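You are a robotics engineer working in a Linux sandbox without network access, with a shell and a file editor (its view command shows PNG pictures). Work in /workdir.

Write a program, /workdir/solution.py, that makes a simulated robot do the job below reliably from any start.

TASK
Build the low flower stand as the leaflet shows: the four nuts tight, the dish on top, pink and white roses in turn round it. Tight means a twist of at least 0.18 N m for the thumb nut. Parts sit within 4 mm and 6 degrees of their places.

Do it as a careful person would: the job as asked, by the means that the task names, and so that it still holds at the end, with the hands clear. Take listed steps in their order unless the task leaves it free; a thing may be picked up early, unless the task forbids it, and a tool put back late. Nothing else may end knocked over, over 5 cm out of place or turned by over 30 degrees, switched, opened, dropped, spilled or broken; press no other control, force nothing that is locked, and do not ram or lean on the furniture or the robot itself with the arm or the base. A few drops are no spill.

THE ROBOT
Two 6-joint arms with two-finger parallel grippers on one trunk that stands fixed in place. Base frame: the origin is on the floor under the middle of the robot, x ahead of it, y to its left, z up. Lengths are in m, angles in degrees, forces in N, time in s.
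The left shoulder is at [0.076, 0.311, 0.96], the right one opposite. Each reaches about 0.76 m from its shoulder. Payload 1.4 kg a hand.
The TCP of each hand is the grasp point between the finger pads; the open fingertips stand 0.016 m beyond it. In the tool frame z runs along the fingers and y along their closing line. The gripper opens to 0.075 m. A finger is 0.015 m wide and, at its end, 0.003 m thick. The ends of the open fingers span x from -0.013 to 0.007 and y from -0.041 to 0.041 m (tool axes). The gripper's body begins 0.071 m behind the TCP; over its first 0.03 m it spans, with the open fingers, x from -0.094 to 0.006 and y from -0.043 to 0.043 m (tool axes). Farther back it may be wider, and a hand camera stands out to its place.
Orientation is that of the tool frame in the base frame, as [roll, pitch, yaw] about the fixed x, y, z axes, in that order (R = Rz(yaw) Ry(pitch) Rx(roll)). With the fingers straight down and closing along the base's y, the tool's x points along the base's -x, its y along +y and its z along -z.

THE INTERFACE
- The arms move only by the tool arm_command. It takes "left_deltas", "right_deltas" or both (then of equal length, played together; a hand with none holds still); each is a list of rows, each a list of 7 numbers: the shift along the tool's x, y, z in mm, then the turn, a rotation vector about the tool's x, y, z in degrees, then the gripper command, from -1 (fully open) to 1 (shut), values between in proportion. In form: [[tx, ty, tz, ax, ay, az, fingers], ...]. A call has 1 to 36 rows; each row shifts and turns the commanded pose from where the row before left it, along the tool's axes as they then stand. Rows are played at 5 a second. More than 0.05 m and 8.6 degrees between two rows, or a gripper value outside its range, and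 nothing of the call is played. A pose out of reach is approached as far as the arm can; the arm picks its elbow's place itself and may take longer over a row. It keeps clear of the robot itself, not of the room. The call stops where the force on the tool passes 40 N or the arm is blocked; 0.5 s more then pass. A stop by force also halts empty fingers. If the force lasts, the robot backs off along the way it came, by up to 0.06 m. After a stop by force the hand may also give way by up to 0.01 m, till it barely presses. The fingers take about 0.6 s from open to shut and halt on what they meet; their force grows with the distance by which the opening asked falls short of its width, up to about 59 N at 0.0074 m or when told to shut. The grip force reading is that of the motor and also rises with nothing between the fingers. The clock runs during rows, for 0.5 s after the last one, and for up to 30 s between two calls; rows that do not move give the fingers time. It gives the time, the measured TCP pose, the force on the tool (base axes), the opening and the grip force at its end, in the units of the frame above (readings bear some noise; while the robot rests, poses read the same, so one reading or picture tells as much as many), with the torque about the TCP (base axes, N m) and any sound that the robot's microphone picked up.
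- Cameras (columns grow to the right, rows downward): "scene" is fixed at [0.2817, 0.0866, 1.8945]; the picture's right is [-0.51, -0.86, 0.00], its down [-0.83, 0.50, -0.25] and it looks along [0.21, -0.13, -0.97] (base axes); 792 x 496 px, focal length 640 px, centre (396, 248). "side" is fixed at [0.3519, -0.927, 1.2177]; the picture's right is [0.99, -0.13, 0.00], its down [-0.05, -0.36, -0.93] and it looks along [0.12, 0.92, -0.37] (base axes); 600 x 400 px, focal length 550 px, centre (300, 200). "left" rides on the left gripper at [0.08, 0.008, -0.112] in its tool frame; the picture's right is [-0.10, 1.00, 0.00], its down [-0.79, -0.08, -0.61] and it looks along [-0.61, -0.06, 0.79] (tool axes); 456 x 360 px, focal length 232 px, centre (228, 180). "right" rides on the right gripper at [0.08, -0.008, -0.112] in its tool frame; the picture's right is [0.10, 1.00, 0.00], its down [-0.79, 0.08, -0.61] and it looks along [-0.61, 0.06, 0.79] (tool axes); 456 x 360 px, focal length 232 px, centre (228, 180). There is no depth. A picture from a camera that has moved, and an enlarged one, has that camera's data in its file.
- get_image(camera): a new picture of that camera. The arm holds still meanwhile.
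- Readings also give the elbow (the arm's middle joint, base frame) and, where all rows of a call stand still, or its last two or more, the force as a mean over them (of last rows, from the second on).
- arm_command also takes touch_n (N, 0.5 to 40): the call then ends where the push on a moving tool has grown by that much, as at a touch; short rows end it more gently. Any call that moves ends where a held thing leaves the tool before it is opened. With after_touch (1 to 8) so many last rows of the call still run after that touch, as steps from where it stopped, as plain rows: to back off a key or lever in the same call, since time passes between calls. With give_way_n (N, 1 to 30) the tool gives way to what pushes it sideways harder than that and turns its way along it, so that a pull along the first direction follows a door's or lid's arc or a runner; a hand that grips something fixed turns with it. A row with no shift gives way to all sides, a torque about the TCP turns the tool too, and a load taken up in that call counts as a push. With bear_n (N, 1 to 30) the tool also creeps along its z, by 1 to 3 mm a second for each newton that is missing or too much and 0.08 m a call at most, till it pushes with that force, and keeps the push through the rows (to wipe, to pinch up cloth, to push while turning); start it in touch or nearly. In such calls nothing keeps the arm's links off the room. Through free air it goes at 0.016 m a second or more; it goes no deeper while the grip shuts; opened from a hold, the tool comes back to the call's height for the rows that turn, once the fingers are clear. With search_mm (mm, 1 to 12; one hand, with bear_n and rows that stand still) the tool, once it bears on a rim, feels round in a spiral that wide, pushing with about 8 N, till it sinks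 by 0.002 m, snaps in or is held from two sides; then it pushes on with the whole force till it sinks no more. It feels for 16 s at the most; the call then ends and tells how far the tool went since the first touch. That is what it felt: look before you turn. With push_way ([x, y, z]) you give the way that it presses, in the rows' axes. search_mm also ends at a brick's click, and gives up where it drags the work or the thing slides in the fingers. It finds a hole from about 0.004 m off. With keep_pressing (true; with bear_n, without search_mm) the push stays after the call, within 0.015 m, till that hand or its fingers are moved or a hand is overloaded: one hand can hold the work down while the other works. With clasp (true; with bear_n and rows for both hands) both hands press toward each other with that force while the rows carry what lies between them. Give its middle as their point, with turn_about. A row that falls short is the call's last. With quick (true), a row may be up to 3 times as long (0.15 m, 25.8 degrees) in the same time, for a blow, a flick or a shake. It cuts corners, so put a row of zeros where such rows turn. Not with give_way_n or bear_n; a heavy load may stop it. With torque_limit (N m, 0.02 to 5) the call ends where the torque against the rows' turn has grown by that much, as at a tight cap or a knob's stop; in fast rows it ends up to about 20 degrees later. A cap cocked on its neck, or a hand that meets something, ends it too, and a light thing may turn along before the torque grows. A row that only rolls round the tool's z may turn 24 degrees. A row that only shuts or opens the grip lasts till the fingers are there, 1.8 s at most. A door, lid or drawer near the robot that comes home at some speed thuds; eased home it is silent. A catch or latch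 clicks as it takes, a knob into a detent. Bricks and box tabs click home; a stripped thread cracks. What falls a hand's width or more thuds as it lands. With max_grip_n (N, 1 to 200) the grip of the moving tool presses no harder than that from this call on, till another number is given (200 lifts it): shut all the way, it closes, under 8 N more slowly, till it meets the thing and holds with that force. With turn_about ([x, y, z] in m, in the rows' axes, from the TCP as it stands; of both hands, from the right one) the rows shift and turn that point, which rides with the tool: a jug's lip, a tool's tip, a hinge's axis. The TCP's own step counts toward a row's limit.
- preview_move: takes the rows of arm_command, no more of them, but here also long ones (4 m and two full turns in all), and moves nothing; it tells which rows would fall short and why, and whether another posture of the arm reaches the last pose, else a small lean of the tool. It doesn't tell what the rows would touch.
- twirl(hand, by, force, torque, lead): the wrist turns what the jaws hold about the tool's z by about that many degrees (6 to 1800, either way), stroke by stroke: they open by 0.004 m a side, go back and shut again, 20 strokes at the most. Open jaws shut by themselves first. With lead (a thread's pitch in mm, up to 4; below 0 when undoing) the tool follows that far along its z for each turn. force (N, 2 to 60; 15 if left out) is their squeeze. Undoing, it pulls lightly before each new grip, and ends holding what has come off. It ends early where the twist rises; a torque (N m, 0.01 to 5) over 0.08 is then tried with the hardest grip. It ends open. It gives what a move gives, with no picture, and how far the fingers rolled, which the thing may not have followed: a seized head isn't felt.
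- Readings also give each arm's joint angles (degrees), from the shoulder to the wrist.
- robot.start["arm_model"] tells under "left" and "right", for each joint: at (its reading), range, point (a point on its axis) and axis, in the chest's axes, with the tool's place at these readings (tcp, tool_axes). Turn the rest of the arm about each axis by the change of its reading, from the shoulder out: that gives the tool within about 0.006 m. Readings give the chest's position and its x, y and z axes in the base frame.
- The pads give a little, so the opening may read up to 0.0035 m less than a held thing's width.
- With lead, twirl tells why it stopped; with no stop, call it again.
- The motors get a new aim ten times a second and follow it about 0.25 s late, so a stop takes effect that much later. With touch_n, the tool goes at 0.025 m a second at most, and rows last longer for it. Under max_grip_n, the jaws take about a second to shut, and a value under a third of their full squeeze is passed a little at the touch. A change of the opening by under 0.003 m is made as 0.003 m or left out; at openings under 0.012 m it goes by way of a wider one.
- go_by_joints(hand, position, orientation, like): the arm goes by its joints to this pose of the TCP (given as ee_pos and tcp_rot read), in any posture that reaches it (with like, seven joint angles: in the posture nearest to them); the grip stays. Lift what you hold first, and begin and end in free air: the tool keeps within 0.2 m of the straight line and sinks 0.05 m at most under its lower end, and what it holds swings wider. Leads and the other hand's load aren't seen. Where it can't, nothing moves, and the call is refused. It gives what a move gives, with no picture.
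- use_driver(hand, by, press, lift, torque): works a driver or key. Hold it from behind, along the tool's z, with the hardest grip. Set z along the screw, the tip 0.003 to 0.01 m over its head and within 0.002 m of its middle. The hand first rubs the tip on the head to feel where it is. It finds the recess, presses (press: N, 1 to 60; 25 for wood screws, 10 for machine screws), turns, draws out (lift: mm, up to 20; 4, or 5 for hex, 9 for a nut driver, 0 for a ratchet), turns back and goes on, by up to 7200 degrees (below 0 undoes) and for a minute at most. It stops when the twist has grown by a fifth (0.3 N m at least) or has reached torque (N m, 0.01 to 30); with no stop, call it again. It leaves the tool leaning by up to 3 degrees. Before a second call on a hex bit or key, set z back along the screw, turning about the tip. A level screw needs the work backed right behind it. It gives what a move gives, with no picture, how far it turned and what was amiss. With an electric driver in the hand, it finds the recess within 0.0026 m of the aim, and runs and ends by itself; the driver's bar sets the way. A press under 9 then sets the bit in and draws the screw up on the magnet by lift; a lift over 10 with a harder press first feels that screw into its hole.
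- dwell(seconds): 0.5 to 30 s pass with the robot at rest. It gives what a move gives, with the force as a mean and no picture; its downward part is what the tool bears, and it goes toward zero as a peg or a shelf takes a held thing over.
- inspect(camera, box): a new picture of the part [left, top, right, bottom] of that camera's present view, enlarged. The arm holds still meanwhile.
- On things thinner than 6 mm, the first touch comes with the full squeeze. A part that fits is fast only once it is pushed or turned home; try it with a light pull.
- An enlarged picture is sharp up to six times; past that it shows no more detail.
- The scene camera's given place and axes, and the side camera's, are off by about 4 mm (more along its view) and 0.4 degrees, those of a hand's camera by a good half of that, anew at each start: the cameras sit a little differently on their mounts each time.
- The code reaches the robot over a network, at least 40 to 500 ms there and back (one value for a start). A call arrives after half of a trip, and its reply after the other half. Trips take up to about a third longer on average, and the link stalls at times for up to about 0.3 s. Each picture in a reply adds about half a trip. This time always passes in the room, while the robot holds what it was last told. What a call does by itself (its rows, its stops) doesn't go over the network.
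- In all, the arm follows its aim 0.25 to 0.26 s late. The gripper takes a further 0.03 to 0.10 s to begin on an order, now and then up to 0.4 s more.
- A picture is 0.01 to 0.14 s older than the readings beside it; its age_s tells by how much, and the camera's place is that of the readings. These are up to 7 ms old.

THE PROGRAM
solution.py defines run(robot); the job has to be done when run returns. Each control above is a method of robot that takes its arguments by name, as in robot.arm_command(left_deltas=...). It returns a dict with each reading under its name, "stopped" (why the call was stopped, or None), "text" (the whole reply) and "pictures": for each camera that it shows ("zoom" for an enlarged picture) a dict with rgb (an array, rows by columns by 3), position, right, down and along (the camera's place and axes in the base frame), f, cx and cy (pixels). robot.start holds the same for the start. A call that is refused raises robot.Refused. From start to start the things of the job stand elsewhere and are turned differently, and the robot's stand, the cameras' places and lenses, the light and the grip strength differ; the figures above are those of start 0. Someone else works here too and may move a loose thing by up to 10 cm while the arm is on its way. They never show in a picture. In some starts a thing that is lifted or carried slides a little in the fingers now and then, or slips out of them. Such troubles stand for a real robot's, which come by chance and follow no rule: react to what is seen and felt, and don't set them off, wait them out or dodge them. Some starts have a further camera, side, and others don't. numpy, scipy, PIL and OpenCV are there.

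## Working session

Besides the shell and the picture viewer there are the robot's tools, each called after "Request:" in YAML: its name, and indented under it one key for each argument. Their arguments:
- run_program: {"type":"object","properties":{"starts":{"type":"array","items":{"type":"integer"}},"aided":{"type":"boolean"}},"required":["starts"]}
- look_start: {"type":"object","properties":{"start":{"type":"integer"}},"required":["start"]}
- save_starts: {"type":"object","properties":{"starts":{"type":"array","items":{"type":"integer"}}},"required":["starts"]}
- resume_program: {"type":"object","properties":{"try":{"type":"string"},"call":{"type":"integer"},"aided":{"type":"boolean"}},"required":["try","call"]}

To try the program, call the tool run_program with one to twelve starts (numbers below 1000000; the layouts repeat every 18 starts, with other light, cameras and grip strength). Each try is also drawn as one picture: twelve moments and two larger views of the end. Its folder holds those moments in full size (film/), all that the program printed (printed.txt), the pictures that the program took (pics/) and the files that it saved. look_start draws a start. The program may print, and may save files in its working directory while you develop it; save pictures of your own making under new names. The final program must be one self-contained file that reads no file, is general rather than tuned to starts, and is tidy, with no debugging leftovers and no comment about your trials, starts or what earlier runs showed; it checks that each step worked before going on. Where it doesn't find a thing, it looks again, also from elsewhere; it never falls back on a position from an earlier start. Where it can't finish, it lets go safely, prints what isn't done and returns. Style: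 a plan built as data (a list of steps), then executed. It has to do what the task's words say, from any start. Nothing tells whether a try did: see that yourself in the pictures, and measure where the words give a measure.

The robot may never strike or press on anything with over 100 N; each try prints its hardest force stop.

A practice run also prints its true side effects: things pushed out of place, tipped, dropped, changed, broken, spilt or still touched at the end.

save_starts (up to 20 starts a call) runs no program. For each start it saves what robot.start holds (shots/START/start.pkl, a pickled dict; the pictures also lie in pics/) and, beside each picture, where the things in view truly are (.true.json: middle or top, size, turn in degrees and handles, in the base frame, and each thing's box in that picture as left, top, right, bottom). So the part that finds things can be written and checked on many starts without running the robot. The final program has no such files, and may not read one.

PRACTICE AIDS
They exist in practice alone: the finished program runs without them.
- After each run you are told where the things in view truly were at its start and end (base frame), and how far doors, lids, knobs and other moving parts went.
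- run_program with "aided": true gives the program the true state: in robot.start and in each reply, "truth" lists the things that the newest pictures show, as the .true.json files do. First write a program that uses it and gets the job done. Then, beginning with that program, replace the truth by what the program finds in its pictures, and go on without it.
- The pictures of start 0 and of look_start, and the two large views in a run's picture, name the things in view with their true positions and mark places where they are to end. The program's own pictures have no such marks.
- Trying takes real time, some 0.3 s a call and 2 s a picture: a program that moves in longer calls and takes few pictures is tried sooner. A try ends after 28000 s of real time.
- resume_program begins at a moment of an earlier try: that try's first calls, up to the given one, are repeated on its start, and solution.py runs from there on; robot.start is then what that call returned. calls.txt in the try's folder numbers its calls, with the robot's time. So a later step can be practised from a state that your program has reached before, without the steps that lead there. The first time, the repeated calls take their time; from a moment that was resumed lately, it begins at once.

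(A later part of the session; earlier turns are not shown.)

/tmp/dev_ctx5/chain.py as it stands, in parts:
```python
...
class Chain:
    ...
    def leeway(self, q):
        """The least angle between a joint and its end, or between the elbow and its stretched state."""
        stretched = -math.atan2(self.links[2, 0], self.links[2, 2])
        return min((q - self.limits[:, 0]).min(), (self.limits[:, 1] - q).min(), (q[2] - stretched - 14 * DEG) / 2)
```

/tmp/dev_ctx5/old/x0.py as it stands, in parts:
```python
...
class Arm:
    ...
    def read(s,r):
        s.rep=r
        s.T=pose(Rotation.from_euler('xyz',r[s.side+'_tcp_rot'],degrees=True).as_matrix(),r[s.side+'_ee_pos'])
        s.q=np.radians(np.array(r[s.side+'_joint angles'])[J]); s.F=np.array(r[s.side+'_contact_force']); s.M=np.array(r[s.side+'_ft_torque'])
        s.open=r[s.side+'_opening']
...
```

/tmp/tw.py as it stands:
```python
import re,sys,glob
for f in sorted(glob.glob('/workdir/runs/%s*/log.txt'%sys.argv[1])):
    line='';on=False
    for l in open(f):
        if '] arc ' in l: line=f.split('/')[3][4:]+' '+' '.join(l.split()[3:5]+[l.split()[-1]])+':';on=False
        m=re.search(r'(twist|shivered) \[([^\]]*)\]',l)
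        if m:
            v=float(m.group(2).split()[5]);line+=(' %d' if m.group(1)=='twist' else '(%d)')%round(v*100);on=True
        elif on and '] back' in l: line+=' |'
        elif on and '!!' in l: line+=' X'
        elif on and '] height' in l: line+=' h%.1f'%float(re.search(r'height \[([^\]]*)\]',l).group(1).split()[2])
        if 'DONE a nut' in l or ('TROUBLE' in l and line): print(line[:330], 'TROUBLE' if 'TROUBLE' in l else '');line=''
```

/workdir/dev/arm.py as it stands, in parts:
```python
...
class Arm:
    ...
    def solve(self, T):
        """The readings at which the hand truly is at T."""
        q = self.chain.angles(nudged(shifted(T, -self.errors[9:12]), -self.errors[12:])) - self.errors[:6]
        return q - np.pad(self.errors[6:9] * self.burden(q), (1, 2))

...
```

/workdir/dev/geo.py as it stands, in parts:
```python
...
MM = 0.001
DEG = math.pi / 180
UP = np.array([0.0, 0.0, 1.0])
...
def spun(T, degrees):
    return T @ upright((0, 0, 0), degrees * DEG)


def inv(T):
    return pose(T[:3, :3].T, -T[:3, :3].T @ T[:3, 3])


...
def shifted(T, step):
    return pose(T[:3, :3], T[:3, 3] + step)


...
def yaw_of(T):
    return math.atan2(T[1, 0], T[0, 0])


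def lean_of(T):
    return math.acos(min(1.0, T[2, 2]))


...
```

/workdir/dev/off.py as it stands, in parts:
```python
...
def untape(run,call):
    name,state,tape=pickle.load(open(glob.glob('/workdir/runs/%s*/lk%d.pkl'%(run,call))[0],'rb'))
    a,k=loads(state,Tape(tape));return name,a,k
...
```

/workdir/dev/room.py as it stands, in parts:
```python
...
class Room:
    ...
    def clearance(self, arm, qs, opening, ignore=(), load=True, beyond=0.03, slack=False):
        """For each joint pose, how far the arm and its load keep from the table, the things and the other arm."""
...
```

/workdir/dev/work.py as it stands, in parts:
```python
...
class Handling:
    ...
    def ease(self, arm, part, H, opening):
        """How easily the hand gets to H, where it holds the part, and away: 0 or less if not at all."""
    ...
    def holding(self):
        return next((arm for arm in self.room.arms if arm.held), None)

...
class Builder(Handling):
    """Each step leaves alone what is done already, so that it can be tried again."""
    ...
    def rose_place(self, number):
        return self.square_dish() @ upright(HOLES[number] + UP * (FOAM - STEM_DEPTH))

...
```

```bash
cd /workdir; sed -n 1196,1228p runs/030_start43/log.txt | cut -c1-200; cat > /tmp/t8.py <<'E'
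exec(open('/workdir/dev/off.py').read())
SHOWING[0]=0
os.makedirs('/tmp/o7',exist_ok=True);os.chdir('/tmp/o7')
name,a,k=untape('030_start43',867);room=a[0];getattr(Room,name)(*a,**k)
w=Builder(room);arm=w.holding();print(arm.side,arm.q/DEG,arm.chain.leeway(arm.q)/DEG)
rose=arm.held;print(rose.p,lean_of(rose.T)/DEG)
g=inv(rose.seat);print('tilt',math.atan2(-g[2,0],-g[2,2])/DEG, g[:3,3]/MM)
place=w.rose_place(1);print(place[:3,3])
for turn in range(0,360,15):
    T=spun(place,turn);q=arm.solve(T@g)
    print(turn,round(arm.chain.leeway(q)/DEG,1),round(arm.chain.leeway(arm.solve(shifted(T@g,UP*.03)))/DEG,1),(room.clearance(arm,[q],arm.opening,load=False,slack=True)/MM).round(1),round(w.ease(arm,rose,T@g,48),2), (q/DEG).round(0))
print(yaw_of(rose.T)/DEG-yaw_of(place)/DEG)
E
OMP_NUM_THREADS=1 python /tmp/t8.py; cat dev/chain.py
```

```text
[833 1794] sits rose [ 0.26  0.05  0.28 -0.16  0.08  0.  ]
[833 1794] DONE the pink rose in hole 7 57
[833 1794] CHECKPOINT the white rose in hole 2
[835 1794]   closer rose rack 65 68 [-0.32 -0.92 -0.   -0.   -0.   -0.04]
[835 1794] fetch rose left 0.81 [ 0.46 -0.19  0.75] 45
[837 1804] route by search left 57
[839 1813] lock left 270 235 [ 1.36  1.19 -2.15  0.34 -0.05  0.11]
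[839 1813]   stand 23 18 [ 0.01 -0.03  0.07  0.01  0.01  0.01]
[839 1813] look [('rose rack', [(178, 178)], array([-0.34, -0.25,  0.  , -0.  ,  0.  , -0.12])), ('rose', [(23, 12)], array([-0.05,  0.35, -0.  , -0.16, -0.  , -0.  ]))]
[841 1816] lock left 230 205 [ 1.65  1.77 -1.45  0.13 -0.11  0.14]
[841 1816]   stand 10 10 [-0.07 -0.   -0.02  0.01  0.01  0.01]
[841 1816] look [('rose rack', [(159, 159)], array([-1.02, -0.06,  0.  , -0.  ,  0.  , -0.16])), ('rose', [(24, 14)], array([-0.09,  0.1 , -0.  , -0.03, -0.1 ,  0.  ]))]
[842 1818]    settle [ 0.05  0.44 -0.03 -0.41 -0.19 -0.03]
[842 1818] settle miss [ 0.05  0.44 -0.03 -0.41 -0.19 -0.03] [-0.06  0.07 -0.11  0.04  0.02  0.09]
[843 1819] shut 0.0373 0.0 [ 0.21  0.44 -0.64 -0.22 -0.09 -0.03]
[844 1820]   !! arm_command None {'left hand out of reach, approached as far as the arm can': 'row 3 (row 3: the arm would meet the other arm; short by 0.005 m and 0.0 degrees)'}
[844 1820] lifted 0.0366 13.3
[845 1821] route by search left 452
[847 1845] watch 1.18 1.75
[847 1845] route right 0 0 [20.47 30.  ]
[848 1846] route right 0 0 [21.04 30.  ]
[851 1848] lock left 220 138 [-1.07 -1.04  0.61 -0.1  -0.14 -0.06]
[851 1848] lock left 222 145 [-0.93 -1.13  0.56 -0.06 -0.17 -0.24]
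[851 1848]   stand 174 117 [-0.07  0.11  0.08 -0.07 -0.02 -0.01]
[851 1848] lock right 145 80 [-0.39  0.72  0.38  0.08 -0.1   0.11]
[851 1848] lock right 148 95 [ 0.33 -0.07 -0.27  0.3  -0.33  0.66]
[851 1848]   stand 98 74 [-0.27 -0.08 -0.02  0.01 -0.18  0.08]
[851 1848] look [('rose', [(52, 36), (33, 12)], array([ 5.66, -3.07, -1.41, -1.66, -3.07, -0.01]))]
[853 1848] lock left 235 157 [-0.21  0.25  0.05 -0.    0.    0.  ]
[853 1848]   stand 177 128 [ 0.01  0.04  0.   -0.01 -0.01  0.02]
[853 1848] lock right 249 168 [-0.1  -0.18  0.33 -0.01 -0.03  0.02]
[853 1848]   stand 206 146 [-0.19 -0.11  0.28 -0.04 -0.05  0.03]
[853 1848] look [('dish', [(130, 107), (148, 117)], array([-0.05, -0.21, -0.  , -0.  ,  0.  , -0.46]))]
left [-26.52  50.78 -66.7   68.26   2.08  -1.92] -2.221255310371063
[0.57 0.05 0.98] 1.703644097961289
tilt 36.753284489864036 [ 3.84  3.43 52.98]
[0.57 0.05 0.95]
0 -31.0 -33.4 [10.6] -1.0 [-19.  65. -77. 119. -35. 121.]
15 -22.5 -24.9 [3.9] -1.0 [-19.  64. -77. 110. -38. 104.]
30 -12.8 -15.3 [-4.3] -1.0 [-18.  63. -77. 101. -38.  85.]
45 -7.3 -7.3 [-0.2] -1.0 [-19.  61. -77.  91. -36.  67.]
60 -7.3 -7.3 [-2.4] -1.0 [-20.  60. -77.  83. -30.  49.]
75 -7.3 -7.3 [4.7] -1.0 [-21.  60. -77.  77. -23.  33.]
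90 4.9 -7.3 [5.3] -1.0 [-23.  47. -53.  61. -13.  18.]
105 7.2 -5.1 [9.7] -1.0 [-25.  45. -48.  57.  -3.   5.]
120 5.8 -7.3 [10.6] -1.0 [-27.  46. -51.  59.   7.  -9.]
135 -1.1 -7.3 [5.5] -1.0 [-29.  53. -64.  69.  16. -24.]
150 -7.3 -7.3 [6.] -1.0 [-31.  60. -77.  81.  25. -39.]
165 -7.3 -7.3 [-2.6] -1.0 [-32.  61. -77.  89.  31. -56.]
180 -9.9 -12.4 [-5.8] -1.0 [-33.  62. -77.  98.  34. -75.]
195 -19.7 -22.2 [-5.] -1.0 [-33.  64. -77. 108.  35. -94.]
210 -28.7 -31.1 [0.9] -1.0 [ -32.   65.  -77.  117.   33. -111.]
225 -36.0 -38.3 [7.7] -1.0 [ -31.   66.  -77.  124.   28. -127.]
240 -41.4 -43.7 [-13.8] -1.0 [ -30.   67.  -77.  129.   22. -141.]
255 -45.0 -47.3 [-9.2] -1.0 [ -29.   68.  -77.  133.   15. -154.]
270 -47.2 -49.4 [-4.4] -1.0 [ -27.   68.  -77.  135.    7. -165.]
285 -57.9 -57.9 [-11.1] -1.0 [ -26.   69.  -77.  136.   -1. -176.]
300 -55.4 -55.4 [-4.6] -1.0 [-24.  69. -77. 136.  -9. 173.]
315 -45.8 -48.1 [24.9] -1.0 [-23.  68. -77. 134. -16. 162.]
330 -42.6 -44.9 [22.4] -1.0 [-21.  68. -77. 131. -24. 150.]
345 -37.8 -40.1 [19.] -1.0 [-20.  67. -77. 126. -30. 137.]
112.09878769140579
# ---------------------------------------------------------------- kinematics

JOINTS = [0, 1, 3, 4, 5, 6]
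AXES = np.eye(3)[[2, 1, 1, 1, 2, 0]]
STRAIGHT = np.array([0, 0, 90, 0, 90, 0]) * DEG


def hand(azimuth, tilt, p):
    """A tool pose whose fingers close level and lean by tilt from straight down toward azimuth."""
    return pose(rot(UP * azimuth) @ rot([0, -tilt, 0]) @ np.diag([-1.0, 1.0, -1.0]), p)


def turned(axis, angle):
    c, s = math.cos(angle), math.sin(angle)
    if axis[2]:
        return np.array([[c, -s, 0], [s, c, 0], [0, 0, 1]])
    if axis[1]:
        return np.array([[c, 0, s], [0, 1, 0], [-s, 0, c]])
    return np.array([[1, 0, 0], [0, c, -s], [0, s, c]])


class Chain:
    """An arm's links. Angles count from the posture with the forearm and the fingers straight ahead."""

    def __init__(self, model, chest):
        points, axes = np.array(model["point"])[JOINTS] + chest, unit(np.array(model["axis"])[JOINTS])
        T = np.eye(4)
        for i, change in enumerate(STRAIGHT - np.array(model["at"])[JOINTS] * DEG):
            R = rot(axes[i] * change)
            joint = pose(R, points[i] - R @ points[i])
            points[i], axes[i] = apply(T, points[i]), T[:3, :3] @ axes[i]
            T = T @ joint
        tcp = apply(T, np.array(model["tcp"]) + chest)
        self.signs = np.round((axes * AXES).sum(1))
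        self.limits = np.sort((np.array(model["range"])[JOINTS] * DEG - STRAIGHT[:, None]) * self.signs[:, None])
        points[0, 2], points[:, 1], points[4, 2] = points[1, 2], points[0, 1], points[5, 2]
        points[5] = points[4]
        self.origin = points[0]
        self.links = np.diff(np.vstack([points, tcp]), axis=0)
        self.ahead = hand(0, math.pi / 2, np.zeros(3))[:3, :3]

    def frames(self, q):
        """The joints' places followed by the TCP, the joints' axes, and the tool's axes."""
        R, points, axes = np.eye(3), [self.origin], []
        for axis, angle, link in zip(AXES, q, self.links):
            R = R @ turned(axis, angle)
            axes.append(R @ axis)
            points.append(points[-1] + R @ link)
        return np.array(points), np.array(axes), R @ self.ahead

    def tool(self, q):
        points, _, R = self.frames(q)
        return pose(R, points[-1])

    def jacobian(self, q, point=None):
        points, axes, _ = self.frames(q)
        return np.vstack([np.cross(axes, (points[-1] if point is None else point) - points[:-1]).T, axes.T])

    def angles(self, T):
        """The elbow-up joint angles for a tool pose; the elbow is straight if it lies too far."""
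        R = T[:3, :3] @ self.ahead.T
        wrist = T[:3, 3] - R @ self.links[5] - self.origin
        swing = math.atan2(wrist[1], wrist[0])
        R = turned(AXES[0], -swing) @ R
        pitch, yaw = math.atan2(-R[2, 0], R[0, 0]), math.asin(max(-1, min(1, R[1, 0])))
        reach = (complex(math.hypot(wrist[0], wrist[1]) - self.links[0, 0], -wrist[2])
                 - complex(self.links[3, 0], -self.links[3, 2]) * complex(math.cos(pitch), math.sin(pitch)))
        upper, fore = (complex(link[0], -link[2]) for link in self.links[1:3])
        cosine = (abs(reach) ** 2 - abs(upper) ** 2 - abs(fore) ** 2) / (2 * abs(upper * fore))
        elbow = math.acos(max(-1, min(1, cosine))) - np.angle(fore / upper)
        shoulder = np.angle(reach / (upper + fore * complex(math.cos(elbow), math.sin(elbow))))
        return np.array([swing, shoulder, elbow, wrap(pitch - shoulder - elbow), yaw, math.atan2(-R[1, 2], R[1, 1])])

    def leeway(self, q):
        """The least angle between a joint and its end, or between the elbow and its stretched state."""
        stretched = -math.atan2(self.links[2, 0], self.links[2, 2])
        return min((q - self.limits[:, 0]).min(), (self.limits[:, 1] - q).min(), (q[2] - stretched - 14 * DEG) / 2)
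```

```bash
cd /workdir; cat dev/arm.py
```

```text
# ---------------------------------------------------------------- an arm

STIFFNESS = np.array([75.0, 75.0, 75.0, 10.0, 10.0, 10.0])
FRICTION = np.array([0.25, 0.8, 0.6, 0.65, 0.35, 0.45]) * DEG
SHIVER = FRICTION * [1, 1, -1, 1, -1, 1]
LINK_WEIGHTS = [14.0, 10.0, 4.5, 4.0, 6.0]
WIDE = 75 * MM
WANDER = doubt(1.0, 0.15)


class Trouble(Exception):
    """A step did not work."""


class Arm:
    """Moves one arm, and learns from pictures how far its hand lies from where the motors put it."""

    def __init__(self, robot, side):
        self.robot, self.side, self.sign = robot, side, 1 if side == "left" else -1
        self.chain = Chain(robot.start["arm_model"][side], np.array(robot.start["chest position"]))
        # joint offsets, sag of three joints for each N m, shift of the shoulder, wander of the hand
        self.errors = np.zeros(18)
        self.doubt = block_diag(np.diag(np.array([0.7, 1, 1, 2.5, 2, 2.5, 0.08, 0.15, 0.4]) * DEG) ** 2,
                                np.eye(3) * (7 * MM) ** 2, WANDER)
        self.hand = Body(side + " hand", None, np.eye(4), margin=1 * MM)
        self.links = Body(side + " arm", None, np.eye(4), margin=8 * MM)
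        self.bodies = [self.hand, self.links]
        self.held, self.load, self.slide, self.empty = None, 0.0, 0.0, 0.0
        self.trim, self.q, self.fingers, self.reply = np.zeros(6), None, -1.0, None
        self.note(robot.start)
        mount = inv(self.reading) @ camera_pose(robot.start["pictures"][side])
        self.camera = Body(side, None, self.hand.T @ mount, self.hand)
        self.rest = hand(self.sign * 50 * DEG, 70 * DEG, (0.27, self.sign * 0.54, 1.1))
        self.aim, self.in_step, self.rows = self.q, False, []
        self.draw_links()

    def note(self, reply):
        """Take in the readings of a reply."""
        self.reading = pose(Rotation.from_euler("xyz", reply[self.side + "_tcp_rot"], degrees=True).as_matrix(),
                            reply[self.side + "_ee_pos"])
        q = self.chain.angles(self.reading)
        keep = np.ones(18)
        keep[12:] = 0.97 * math.exp(-norm(q - self.q) / 0.3) if self.q is not None else 0
        self.errors *= keep
        self.doubt *= np.outer(keep, keep)
        self.doubt[12:, 12:] += (1 - keep[-1] ** 2) * WANDER
        self.q, self.opening = q, reply[self.side + "_opening"]
        self.wrench = np.concatenate([reply[self.side + "_contact_force"], reply[self.side + "_ft_torque"]])
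        self.hand.shape, self.hand.T = gripper_shape(round(self.opening / MM)), self.pose_at(q)

    def balls(self, q):
        """Middles and radii of balls that cover the links and the camera, in the base frame."""
        (_, shoulder, elbow, pitch, wrist, _, tcp), axes, R = self.chain.frames(q + self.errors[:6])
        eye, strut = self.camera.seat[:3, 3] - 12 * MM * self.camera.seat[:3, 2], np.array([-0.02, 0, -0.121])
        rows = [(shoulder + s * (elbow - shoulder), 0.05) for s in (0.2, 0.4, 0.6, 0.8, 1)]
        rows += [(elbow + s * (pitch - elbow), 0.05) for s in (0.2, 0.4, 0.6, 0.8, 1)]
        rows += [(wrist, 0.04), (wrist + 0.06 * axes[4], 0.045), (wrist + 0.045 * R[:, 2], 0.04), (tcp + R @ eye, 0.016)]
        rows += [(tcp + R @ (strut + s * (eye - strut)), 0.008) for s in np.linspace(0, 0.85, 7)]
        return np.array([p for p, _ in rows]) + self.errors[9:12], np.array([r for _, r in rows])

    def draw_links(self):
        self.links.shape = Shape()
        for middle, radius in zip(*self.balls(self.q)):
            self.links.shape.ball(middle, radius)

    def burden(self, q):
        """The torques that gravity puts on the shoulder, elbow and wrist."""
        points, axes, _ = self.chain.frames(q)
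        middles = np.vstack([(points[1:4] + points[2:5]) / 2, points[4], (points[5] + points[6]) / 2, points[6]])
        weights = np.array(LINK_WEIGHTS + [self.load])
        return np.array([weights[j - 1:] @ (middles[j - 1:] - points[j]) @ np.cross(axes[j], UP) for j in (1, 2, 3)])

    def pose_at(self, q):
        """Where the hand truly is when the motors read q."""
        q = q + self.errors[:6] + np.pad(self.errors[6:9] * self.burden(q), (1, 2))
        return nudged(shifted(self.chain.tool(q), self.errors[9:12]), self.errors[12:])

    def solve(self, T):
        """The readings at which the hand truly is at T."""
        q = self.chain.angles(nudged(shifted(T, -self.errors[9:12]), -self.errors[12:])) - self.errors[:6]
        return q - np.pad(self.errors[6:9] * self.burden(q), (1, 2))

    def sway(self):
        """How the hand's pose changes with the errors."""
        J = self.chain.jacobian(self.q + self.errors[:6])
        return np.hstack([J, J[:, 1:4] * self.burden(self.q), np.eye(6)[:, :3], np.eye(6)])

    def hand_doubt(self):
        return self.sway() @ self.doubt @ self.sway().T

    def learn(self):
        """Take over the pose and the doubt that a fit has given the hand."""
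        before = self.hand_doubt()
        gain = self.doubt @ self.sway().T @ np.linalg.inv(before)
        self.errors += gain @ twist_to(self.pose_at(self.q), self.hand.T)
        self.doubt -= gain @ (before - self.hand.doubt) @ gain.T
        self.doubt[12:, 12:] += doubt(0.3, 0.06)
        self.hand.T = self.pose_at(self.q)
        self.draw_links()

    def offset(self, q, force=(0, 0, 0)):
        """How far past q the motors must aim to bear the load and to push with that force."""
        return self.trim + self.chain.jacobian(q)[:3].T @ (self.load * UP + force) / STIFFNESS

    def bear(self, steps, point, dither=1.0, **options):
        """Go through (hand pose, force) steps, pushing at a point of the tool frame and shivering against the friction."""
        aims = []
        for i, (T, force) in enumerate(steps):
            q = self.solve(T)
            J = self.chain.jacobian(q, apply(self.chain.tool(q), point))
            aims.append(q + self.offset(q) + 1.1 * J[:3].T @ force / STIFFNESS + (-1) ** i * dither * SHIVER)
        return self.play(aims, **options)

    def play(self, aims, later=False, **options):
        """Send the motors through these aims, now or with the next ones. Returns why they were stopped, if they were."""
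        here = self.chain.tool(self.aim)
        for aim in np.clip(aims, *(self.chain.limits + [1 * DEG, -1 * DEG]).T):
            steps = twist_to(here, self.chain.tool(aim))
            n = int(max(norm(steps[:3]) / 0.046, norm(steps[3:]) / (8.1 * DEG)) / (3 if options.get("quick") else 1)) + 1
            for k in range(1, n + 1):
                there = self.chain.tool(self.aim + (aim - self.aim) * k / n)
                step, here = inv(here) @ there, there
                self.rows.append([*(step[:3, 3] / MM).round(6).tolist(), *(rotvec(step[:3, :3]) / DEG).round(6).tolist(), self.fingers])
            self.aim = aim
        while self.rows and not later:
            rows, self.rows = self.rows[:36], self.rows[36:]
            self.reply = self.robot.arm_command(**{self.side + "_deltas": rows}, **options)
            self.note(self.reply)
            self.draw_links()
            stop = self.reply["stopped"] or next((key for key in self.reply if "out of reach" in key), None)
            if stop:
                self.aim, self.in_step, self.rows = self.q, False, []
            if self.held and (self.opening < self.empty or "left the tool" in str(stop)):
                part, self.rows = self.held, []
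                self.release(None)
                part.lost = True
                raise Trouble(f"the {part.name} has slipped out of the fingers")
            if stop:
                return stop
        return None

    def get_in_step(self, anyway=False):
        """Rows are relative, so the motors' aim is set anew to a known one after a stop, and now and then."""
        if anyway or not self.in_step:
            aim = self.q + self.offset(self.q)
            T = self.chain.tool(aim)
            with contextlib.suppress(self.robot.Refused):
                self.note(self.robot.go_by_joints(hand=self.side, position=T[:3, 3].tolist(), orientation=Rotation.from_matrix(
                    T[:3, :3]).as_euler("xyz", degrees=True).tolist()))
                self.aim, self.in_step = aim, True

    def follow(self, path, pace=0.03, force=(0, 0, 0), **options):
        """Go along joint poses, easing in and out, at up to pace m a row and ahead of the friction."""
        path = np.array(path)
        tools = [self.chain.tool(q) for q in path]
        steps = np.array([twist_to(a, b) for a, b in zip(tools, tools[1:])])
        lengths = np.cumsum(np.concatenate([[0], np.hypot(norm(steps[:, :3]), 0.25 * norm(steps[:, 3:])) + 1e-9]))
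        n = int(1.25 * lengths[-1] / pace) + 2
        s = np.linspace(0, 1, n + 1)
        s = (s - 0.09 * np.sin(2 * math.pi * s)) * lengths[-1]
        qs = np.column_stack([np.interp(s, lengths, path[:, j]) for j in range(6)])
        ahead = FRICTION * np.tanh(np.diff(qs, axis=0) * min(n, 6) / (0.25 * DEG))
        return self.play([q + self.offset(q, force) + lead for q, lead in zip(qs[1:], ahead)], **options)

    def line(self, start, end):
        steps = twist_to(start, end)
        n = int(norm(steps[:3]) / 0.01 + norm(steps[3:]) / 0.05) + 2
        return [self.solve(nudged(start, s * steps)) for s in np.linspace(0, 1, n)]

    def glide(self, T, pace=0.008, **options):
        return self.follow(self.line(self.hand.T, T), pace, **options)

    def shiver(self, q, force=(0, 0, 0), size=1.6, rows=10):
        """Come to rest at q by a dying shiver, which leaves no joint stuck far from its aim."""
        aim = q + self.offset(q, force)
        return self.play([aim + (-1) ** i * a * SHIVER for i, a in enumerate(np.linspace(size, 0.3, rows))] + [aim])

    def settle(self, T, within=1.0 * MM, tries=4, centre=np.eye(4)):
        """Bring the hand to T in free air."""
        q = self.solve(T)
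        for attempt in range(tries):
            miss = twist_to(self.hand.T @ centre, T @ centre)
            LOG('   settle', miss / U)
            if math.hypot(norm(miss[:2]), 0.3 * miss[2]) < within and norm(miss[3:]) < 0.7 * DEG:
                break
            if attempt and norm(miss[:3]) > 5 * MM:
                self.trim = np.zeros(6)
                self.get_in_step(anyway=True)
            self.shiver(q)
            self.learn_trim(q)

    def learn_trim(self, q):
        self.trim = np.clip(self.trim + 0.5 * (q - self.q), -2 * FRICTION, 2 * FRICTION)

    def open_to(self, opening, later=False):
        self.get_in_step()
        self.fingers = float(np.clip(1 - 2 * opening / WIDE, -1, 1))
        self.play([self.aim], later)

    def shut(self, force):
        self.fingers = 1.0
        self.play([self.q + self.offset(self.q)] * 3, max_grip_n=force)

    def carry(self, part, grip):
        """Take on a gripped part. The fingers are asked to close no farther than its squeeze needs."""
        part.ride(self.hand)
        asked = self.opening - max(3.5, grip.squeeze / 8) * MM if self.opening > 20 * MM else 0
        self.fingers, self.empty = 1 - 2 * asked / WIDE, max(self.opening - 4 * MM, asked + 0.7 * MM)
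        self.held, self.load, self.slide = part, grip.weight, grip.slide * MM

    def release(self, holder):
        self.held.ride(holder)
        self.held, self.load = None, 0.0
```

```bash
cd /workdir; sed -n 918,975p runs/030_start45/log.txt | cut -c1-200; echo; sed -n 196,250p runs/030_start46/log.txt | cut -c1-200; echo; sed -n 128,170p runs/030_start50/log.txt | cut -c1-200
```

```text
[701 1410]    settle [-0.88 -0.81 -1.67 -0.19  0.23 -0.01]
[704 1412] lock right 0 0 [0. 0. 0. 0. 0. 0.]
[704 1412] lock right 0 0 [0. 0. 0. 0. 0. 0.]
[704 1412] lock left 498 375 [ 0.03 -0.46  0.7  -0.05 -0.11 -0.07]
[704 1412]   stand 498 372 [-0.03  0.1   0.   -0.   -0.03 -0.02]
[704 1412] look [('dish', [(253, 155)], array([ 0.26,  0.51,  0.25, -0.03, -0.16,  0.2 ]))]
[704 1412] hover [ 0.28 -0.32 -0.72  0.08  0.07 -0.13] [-0.02  0.    0.18 -0.08  0.02 -0.04]
[705 1417] sunk [ 7.51  6.47 17.37  1.33 -2.23 -0.04]
[708 1418] lock right 7 4 [-0.05 -0.7   0.26 -0.04 -0.01 -0.  ]
[708 1418] lock right 10 5 [-0.17 -0.01 -1.72  0.49  0.45 -0.56]
[708 1418] lock left 486 359 [-0.41 -0.05  0.09  0.07 -0.21 -0.13]
[708 1418]   stand 486 360 [ 0.01  0.03 -0.06  0.03 -0.07 -0.06]
[708 1418] look [('dish', [(241, 89)], array([-0.72,  0.06,  0.86,  0.24, -0.6 ,  0.44]))]
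[711 1420] lock right 0 0 [0. 0. 0. 0. 0. 0.]
[711 1420] lock right 0 0 [0. 0. 0. 0. 0. 0.]
[711 1420] lock left 496 378 [ 0.04 -0.07  0.04  0.01 -0.09 -0.07]
[711 1420]   stand 497 379 [ 0.1   0.02 -0.04  0.01 -0.02 -0.04]
[711 1420] look [('dish', [(243, 89)], array([ 0.92, -0.89, -0.91, -0.29, -0.07,  0.85]))]
[712 1420] lock left 243 193 [-0.    0.03  0.1   0.04 -0.03 -0.03]
[712 1420]   stand 243 193 [ 0.03  0.02  0.08  0.03 -0.01 -0.02]
[712 1420] SWUNG 96 252 [-7.93 -4.94 -0.72 -3.03  6.76 -1.21]
[712 1420] TROUBLE the dish is not seen in the fingers 
[715 1424] route left 0 0 [30. 30.]
[718 1430]   closer post rack 76 76 [ 0.01 -0.07  0.    0.    0.    0.07]
[719 1431] route right 0 0 [ 5.37 15.99]
[720 1432] watch 0.07 1.09
[720 1432] route left 0 0 [30. 30.]
[721 1433] route left 0 0 [30. 30.]
[724 1440] lock right 0 0 [0. 0. 0. 0. 0. 0.]
[724 1440] lock right 0 0 [0. 0. 0. 0. 0. 0.]
[724 1440] lock left 566 450 [ 2.44  1.46  1.78 -0.09 -0.03  0.06]
[724 1440]   stand 566 442 [ 0.15  0.3   0.21  0.01  0.06 -0.07]
[724 1440] look [('dish', [(198, 111)], array([-3.2 ,  0.41,  1.12, -0.55,  2.39, -0.13]))]
[725 1442]    settle [-0.24  0.88  1.02  0.17 -0.15  0.02]
[727 1442] lock right 0 0 [0. 0. 0. 0. 0. 0.]
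[727 1442] lock right 0 0 [0. 0. 0. 0. 0. 0.]
[727 1442] lock left 499 364 [ 0.01 -0.15  0.13 -0.02 -0.05 -0.  ]
[727 1442]   stand 499 369 [-0.15  0.09 -0.01 -0.   -0.05  0.02]
[727 1442] look [('dish', [(243, 135)], array([-0.14, -0.62, -1.76, -0.3 ,  0.16, -0.12]))]
[727 1442] hover [-0.1   1.5   2.78  0.47 -0.31  0.14] [0. 0. 0. 0. 0. 0.]
[727 1442]    settle [-0.1   1.5   2.78  0.47 -0.31  0.14]
[728 1446]    settle [ 0.4   0.75  3.27  0.27 -0.19  0.09]
[729 1448]    settle [-0.62  0.22  0.39  0.12 -0.05  0.11]
[731 1448] lock right 0 0 [0. 0. 0. 0. 0. 0.]
[731 1448] lock right 0 0 [0. 0. 0. 0. 0. 0.]
[731 1448] lock left 498 368 [-0.12 -0.23  0.38 -0.03 -0.09 -0.02]
[731 1448]   stand 498 363 [-0.06  0.05 -0.   -0.   -0.02 -0.  ]
[731 1448] look [('dish', [(250, 151)], array([ 0.09, -0.48,  0.44, -0.01, -0.11, -0.14]))]
[731 1448] hover [-0.71  0.7  -0.05  0.13  0.06  0.24] [-0.01 -0.19  0.01 -0.03  0.15  0.01]
[732 1453] sunk [ 0.36 -1.92 -1.2  -0.32  0.17 -0.52]
[735 1454] lock right 27 24 [ 0.17 -0.4  -0.3  -0.05 -0.02  0.  ]
[735 1454] lock left 440 316 [-0.07 -0.28  0.29 -0.02 -0.04 -0.04]
[735 1454]   stand 440 316 [ 0.02 -0.04 -0.02  0.   -0.01 -0.01]
[735 1454] look [('dish', [(231, 167)], array([-0.56, -0.24,  1.14, -0.5 ,  0.14, -2.17]))]
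[735 1454] sits dish [ 0.65 -1.52  0.04 -0.63 -0.02 -2.59]
[739 1458] lock right 261 167 [ 0.32 -0.52 -0.53 -0.   -0.12  0.03]
[739 1458] lock right 261 203 [ 1.36 -2.12 -0.73 -0.03 -0.22  2.77]
[739 1458]   stand 261 163 [ 0.25  0.15 -0.26 -0.09 -0.08  0.02]

[138 233] look [('post', [(67, 52), (60, 41)], array([ 0.02,  0.1 ,  0.73, -0.08, -0.17,  0.12]))]
[138 233] hover [-11.3   -0.27 -13.73   1.76   2.05  -1.67] [-0.29  0.22  0.21  0.8  -0.5   0.06]
[138 233]    settle [-11.3   -0.27 -13.73   1.76   2.05  -1.67]
[139 238]    settle [-11.03   0.03 -12.7    1.53   1.93  -1.61]
[141 241]    settle [-11.25   0.02 -12.43   1.64   1.98  -1.62]
[145 245] lock left 135 100 [ 0.7  -0.17 -0.07  0.08 -0.06  0.13]
[145 245]   stand 125 93 [-0.4  -0.07 -0.44  0.01 -0.17  0.02]
[145 245] lock right 335 224 [ 0.    0.12 -0.28  0.08 -0.04  0.07]
[145 245]   stand 207 173 [-0.13  0.37 -0.02 -0.06 -0.   -0.02]
[145 245] look [('post', [(67, 51), (62, 45)], array([ 0.38,  0.03, -0.17,  0.05,  0.01,  0.18]))]
[145 245] hover [-11.63   0.02 -11.95   1.54   2.19  -1.76] [-0.26  0.19  0.17  0.88 -0.59  0.  ]
[145 245]    settle [-11.63   0.02 -11.95   1.54   2.19  -1.76]
[146 249]    settle [-11.25   0.37 -11.4    1.63   2.    -1.55]
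[148 253]    settle [-11.68   0.63 -11.44   1.75   2.03  -1.66]
[152 257] lock left 148 107 [ 0.41 -0.17 -0.5   0.05 -0.05  0.12]
[152 257]   stand 133 99 [-0.09 -0.05  0.02 -0.01 -0.01  0.02]
[152 257] lock right 337 206 [ 0.01  0.26 -0.27  0.04 -0.02  0.08]
[152 257] lock right 337 205 [-0.11 -0.68 -0.12  0.18 -0.18  0.11]
[152 257]   stand 209 175 [-0.07  0.23 -0.02 -0.03  0.   -0.02]
[152 257] look [('post', [(69, 54), (62, 42)], array([ 0.15, -0.05,  0.25, -0.05, -0.12, -0.11]))]
[152 257] hover [-11.66   0.24 -11.58   1.76   2.14  -1.53] [-0.27  0.07  0.24  0.95 -0.64  0.05]
[152 257]    settle [-11.66   0.24 -11.58   1.76   2.14  -1.53]
[153 261]    settle [-11.17   0.55 -11.19   1.78   1.92  -1.51]
[155 265]    settle [-11.75   0.47 -11.85   1.75   1.99  -1.5 ]
[159 269] lock left 149 111 [ 0.37 -0.03 -0.18 -0.01 -0.03  0.08]
[159 269]   stand 133 100 [-0.03 -0.01  0.01 -0.   -0.    0.  ]
[159 269] lock right 337 202 [-0.02  0.26 -0.23  0.03 -0.02  0.06]
[159 269] lock right 337 201 [-0.25 -0.45 -0.42  0.22 -0.15  0.06]
[159 269]   stand 209 174 [-0.05  0.21 -0.03 -0.02 -0.   -0.  ]
[159 269] look [('post', [(69, 54), (62, 43)], array([ 0.09,  0.08,  0.37,  0.04, -0.04, -0.06]))]
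[159 269] hover [-11.58   0.3  -12.02   1.74   2.04  -1.5 ] [-0.28  0.11  0.14  1.06 -0.55  0.01]
[159 269] TROUBLE the post does not come to rest over its place 
[163 276] route right 0 0 [30. 30.]
[166 283]   closer post rack 350 360 [ 7.08 -0.77 -0.    0.   -0.   -0.04]
[171 286] route left 0 0 [18.21 16.  ]
[172 288] watch -0.35 2.62
[172 288] route right 0 0 [30. 30.]
[173 289] route right 0 0 [30. 30.]
[175 296] lock right 543 431 [ 0.48 -0.42  0.49  0.28 -0.05 -0.18]
[175 296]   stand 315 261 [-0.12  0.55  0.46 -0.2  -0.   -0.02]
[175 296] slide 26.0 26.0 0.48
[177 298] lock right 347 287 [ 0.73 -0.48  0.62  0.29 -0.05 -0.11]
[177 298]   stand 183 168 [-0.15  1.02  0.12 -0.2   0.06 -0.04]
[177 298] slide 28.0 28.0 0.41
[177 298] SLID 0.026000000000000002
[178 300] watch 2.35 2.69
[178 300] route right 0 0 [30. 30.]
[179 302] route right 0 0 [30. 30.]
[181 303] lock right 448 343 [ 0.16 -1.08  0.57  0.18 -0.05 -0.07]
[181 303]   stand 260 227 [ 0.03  1.04  0.08 -0.22  0.07 -0.02]
[181 303] slide 4.0 4.0 1.72
[183 303] lock left 154 146 [-0.8  -1.32 -0.28  0.05 -0.05 -0.19]
[183 303]   stand 120 116 [ 0.4   0.2  -0.31  0.05 -0.02 -0.11]
[183 303] lock right 323 243 [ 0.12 -0.09  0.48  0.04 -0.03 -0.07]
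[183 303]   stand 257 233 [-0.03 -0.05  0.08 -0.01 -0.01 -0.  ]

[89 162] lifted 0.0112 50.0
[90 163] route left 0 0.04 [19.27 15.86]
[91 166] watch 1.78 2.13
[92 166] lock right 563 430 [-0.84 -4.05  1.09  0.32 -0.19  0.4 ]
[92 166]   stand 216 201 [-0.01  0.31 -0.15 -0.01 -0.04 -0.11]
[92 166] slide 1.0 1.0 0.58
[92 166] watch 1.78 2.13
[93 166] lock right 563 432 [-0.8  -4.07  1.09  0.32 -0.19  0.41]
[93 166]   stand 217 203 [ 0.01  0.32 -0.12 -0.01 -0.04 -0.1 ]
[93 166] slide 1.0 1.0 0.57
[95 166] lock left 0 0 [0. 0. 0. 0. 0. 0.]
[95 166] lock left 0 0 [0. 0. 0. 0. 0. 0.]
[95 166] lock right 421 247 [ 0.1  -0.67  0.2   0.22  0.    0.15]
[95 166] lock right 428 333 [ 0.48 -8.17  2.91  0.32 -0.01  0.66]
[95 166]   stand 172 170 [ 0.04  6.33 -2.58 -0.02  0.05 -0.38]
[95 166] look [('post', [(20, 10)], array([-0.48,  0.11,  0.18,  0.18, -0.33,  0.08]))]
[96 166] lock right 293 257 [-0.02 -1.57  0.56 -0.01  0.08  0.29]
[96 166]   stand 74 72 [ 0.04 -0.04 -0.11  0.    0.02 -0.01]
[96 166] SWUNG 12 27 [-19.95   2.92   2.61  -5.14   0.    -0.1 ]
[96 166] TROUBLE the post is not seen in the fingers 
[99 174] route right 0 0 [21.07 30.  ]
[106 184] route left 0 0 [17.3  15.99]
[107 185] watch -0.76 2.14
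[107 185] route right 0 0 [30. 30.]
[108 187] route right 0 0 [30. 30.]
[111 196] lock right 651 509 [ 1.35 -6.44  1.7   0.43 -0.17  0.01]
[111 196]   stand 293 282 [-0.07  2.58 -0.4  -0.07  0.09 -0.26]
[111 196] slide 0.0 0.0 0.64
[112 199] watch 1.81 2.12
[113 199] lock right 740 391 [ 2.31 -1.58  0.17  0.58 -0.02  0.3 ]
[113 199] lock right 744 533 [ 2.23 -5.81  2.57  0.36  0.09  0.13]
[113 199]   stand 444 427 [-0.98  2.67 -1.07 -0.04 -0.17 -0.44]
[113 199] slide 0.0 0.0 0.8
[115 199] lock left 52 51 [ 0.06 -0.06 -0.13 -0.18  0.01 -0.24]
[115 199]   stand 0 0 [0. 0. 0. 0. 0. 0.]
[115 199] lock right 443 339 [ 4.75 -9.54  2.28  0.56  0.03  0.47]
[115 199]   stand 177 170 [-2.56  6.08 -1.54 -0.03 -0.09 -0.6 ]
[115 199] look [('post', [(71, 62), (74, 51)], array([-1.17, -1.72,  1.65,  0.32, -0.1 , -1.1 ]))]
[116 206]    settle [ 0.45 -1.35  1.55  0.32 -0.12 -0.23]
[118 206] lock left 177 150 [-1.02  0.35  0.39 -0.01  0.16 -0.13]
[118 206]   stand 44 44 [ 1.99  1.14 -1.34  0.08 -0.04  0.01]
[118 206] lock right 440 299 [ 1.   -0.69 -0.28  0.16 -0.06  0.39]
[118 206]   stand 177 147 [ 0.01  0.34 -0.13 -0.01  0.   -0.11]
```

```bash
cd /workdir; python /tmp/tw.py 030 2>&1 | cut -c1-200 | head -60; grep -h "\] top " runs/030_start*/log.txt | cut -c1-60 | awk '{printf "%s; ", $0} END {print ""}' | cut -c1-3000
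```

```text
start42 left 55 67.5: 4 6 4 6 4 7 4 7 5 h-0.1 | 7 4 6 7 7 8 16 13 21 | 9 11 21 29 49(23) 48(27) 50(31) h-0.3 TROUBLE
start43 left 55 127.5: 10 11 17 26 34(18) 38(30) 25 21 38(19) 52(32) h0.1 X TROUBLE
start45 left 50 90.0: 6 5 10 12 15 16 25 31 33 47(38) h-0.0 TROUBLE
 X TROUBLE
start45 left 45 112.5: 6 5 9 18 18 26 43(14) 52(21) 59(30) 49(30) h-0.2 TROUBLE
start49 left 55 105.0: 10 14 16 23 31 44(29) 52(28) h0.1 TROUBLE
start50 left 55 75.0: 7 3 5 8 12 5 4 5 5 7 | 9 7 8 10 15 21 33 44(30) 55(34) h-0.2 TROUBLE
start50 right 45 142.5: 6 5 6 7 9 11 15 25 36(19) 55(28) 49(21) 37(24) 26 24 44(21) 42(22) 29 0 h0.4 | | 15 17 32 43(25) 55(41) h-0.6 TROUBLE
[1263 2440] top rose 4 5; [1263 2440] top rose 0 0; [1263 2440] top rose 16 22; [1263 2440] top rose 8 11; [1263 2440] top rose 24 26; [1263 2440] top rose 22 27; [1263 2440] top rose 4 5; [1263 2440] top rose 3 3; [1263 2440] top 1.3633814254993397; [1100 2408] top rose 7 8; [1100 2408] top rose 8 10; [1100 2408] top rose 21 23; [1100 2408] top rose 20 24; [1100 2408] top rose 16 19; [1100 2408] top rose 32 34; [1100 2408] top rose 5 6; [1100 2408] top rose 23 24; [1100 2408] top -1.3647734875722488; [1019 2190] top rose 20 25; [1019 2190] top rose 21 21; [1019 2190] top rose 29 35; [1019 2190] top rose 17 19; [1019 2190] top rose 23 25; [1019 2190] top rose 3 3; [1019 2190] top rose 12 15; [1019 2190] top rose 5 6; [1019 2190] top 0.01603416076331555; [1057 1998] top rose 5 5; [1057 1998] top rose 12 16; [1057 1998] top rose 17 18; [1057 1998] top rose 30 34; [1057 1998] top rose 21 22; [1057 1998] top rose 20 24; [1057 1998] top rose 1 3; [1057 1998] top rose 21 26; [1057 1998] top 3.170239659911851; [1079 2027] top rose 4 4; [1079 2027] top rose 14 15; [1079 2027] top rose 17 20; [1079 2027] top rose 30 34; [1079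 2027] top rose 21 22; [1079 2027] top rose 17 24; [1079 2027] top rose 3 3; [1079 2027] top rose 20 25; [1079 2027] top 0.1691361236059302; [1154 2323] top rose 4 4; [1154 2323] top rose 9 10; [1154 2323] top rose 5 5; [1154 2323] top rose 19 24; [1154 2323] top rose 21 22; [1154 2323] top rose 20 23; [1154 2323] top rose 16 20; [1154 2323] top rose 30 34; [1154 2323] top -1.0437075491471293; [1024 2001] top rose 22 24; [1024 2001] top rose 19 20; [1024 2001] top rose 31 34; [1024 2001] top rose 17 18; [1024 2001] top rose 21 25; [1024 2001] top rose 6 6; [1024 2001] top rose 13 14; [1024 2001] top rose 5 6; [1024 2001] top -0.8740290451750713; [1001 2010] top rose 4 5; [1001 2010] top rose 9 10; [1001 2010] top rose 3 3; [1001 2010] top rose 21 25; [1001 2010] top rose 20 22; [1001 2010] top rose 19 23; [1001 2010] top rose 18 21; [1001 2010] top rose 29 33; [1001 2010] top -0.26189267275325123; [1013 2293] top rose 21 23; [1013 2293] top rose 22 24; [1013 2293] top rose 29 33; [1013 2293] top rose 5 6; [1013 2293] top rose 19 25; [1013 2293] top rose 17 20; [1013 2293] top rose 10 11; [1013 2293] top rose 11 11; [1013 2293] top -6.887424847431158; [1034 2326] top rose 20 23; [1034 2326] top rose 19 19; [1034 2326] top rose 29 33; [1034 2326] top rose 2 2; [1034 2326] top rose 24 25; [1034 2326] top rose 18 20; [1034 2326] top rose 14 16; [1034 2326] top rose 4 5; [1034 2326] top -0.22900993899440644; 
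```

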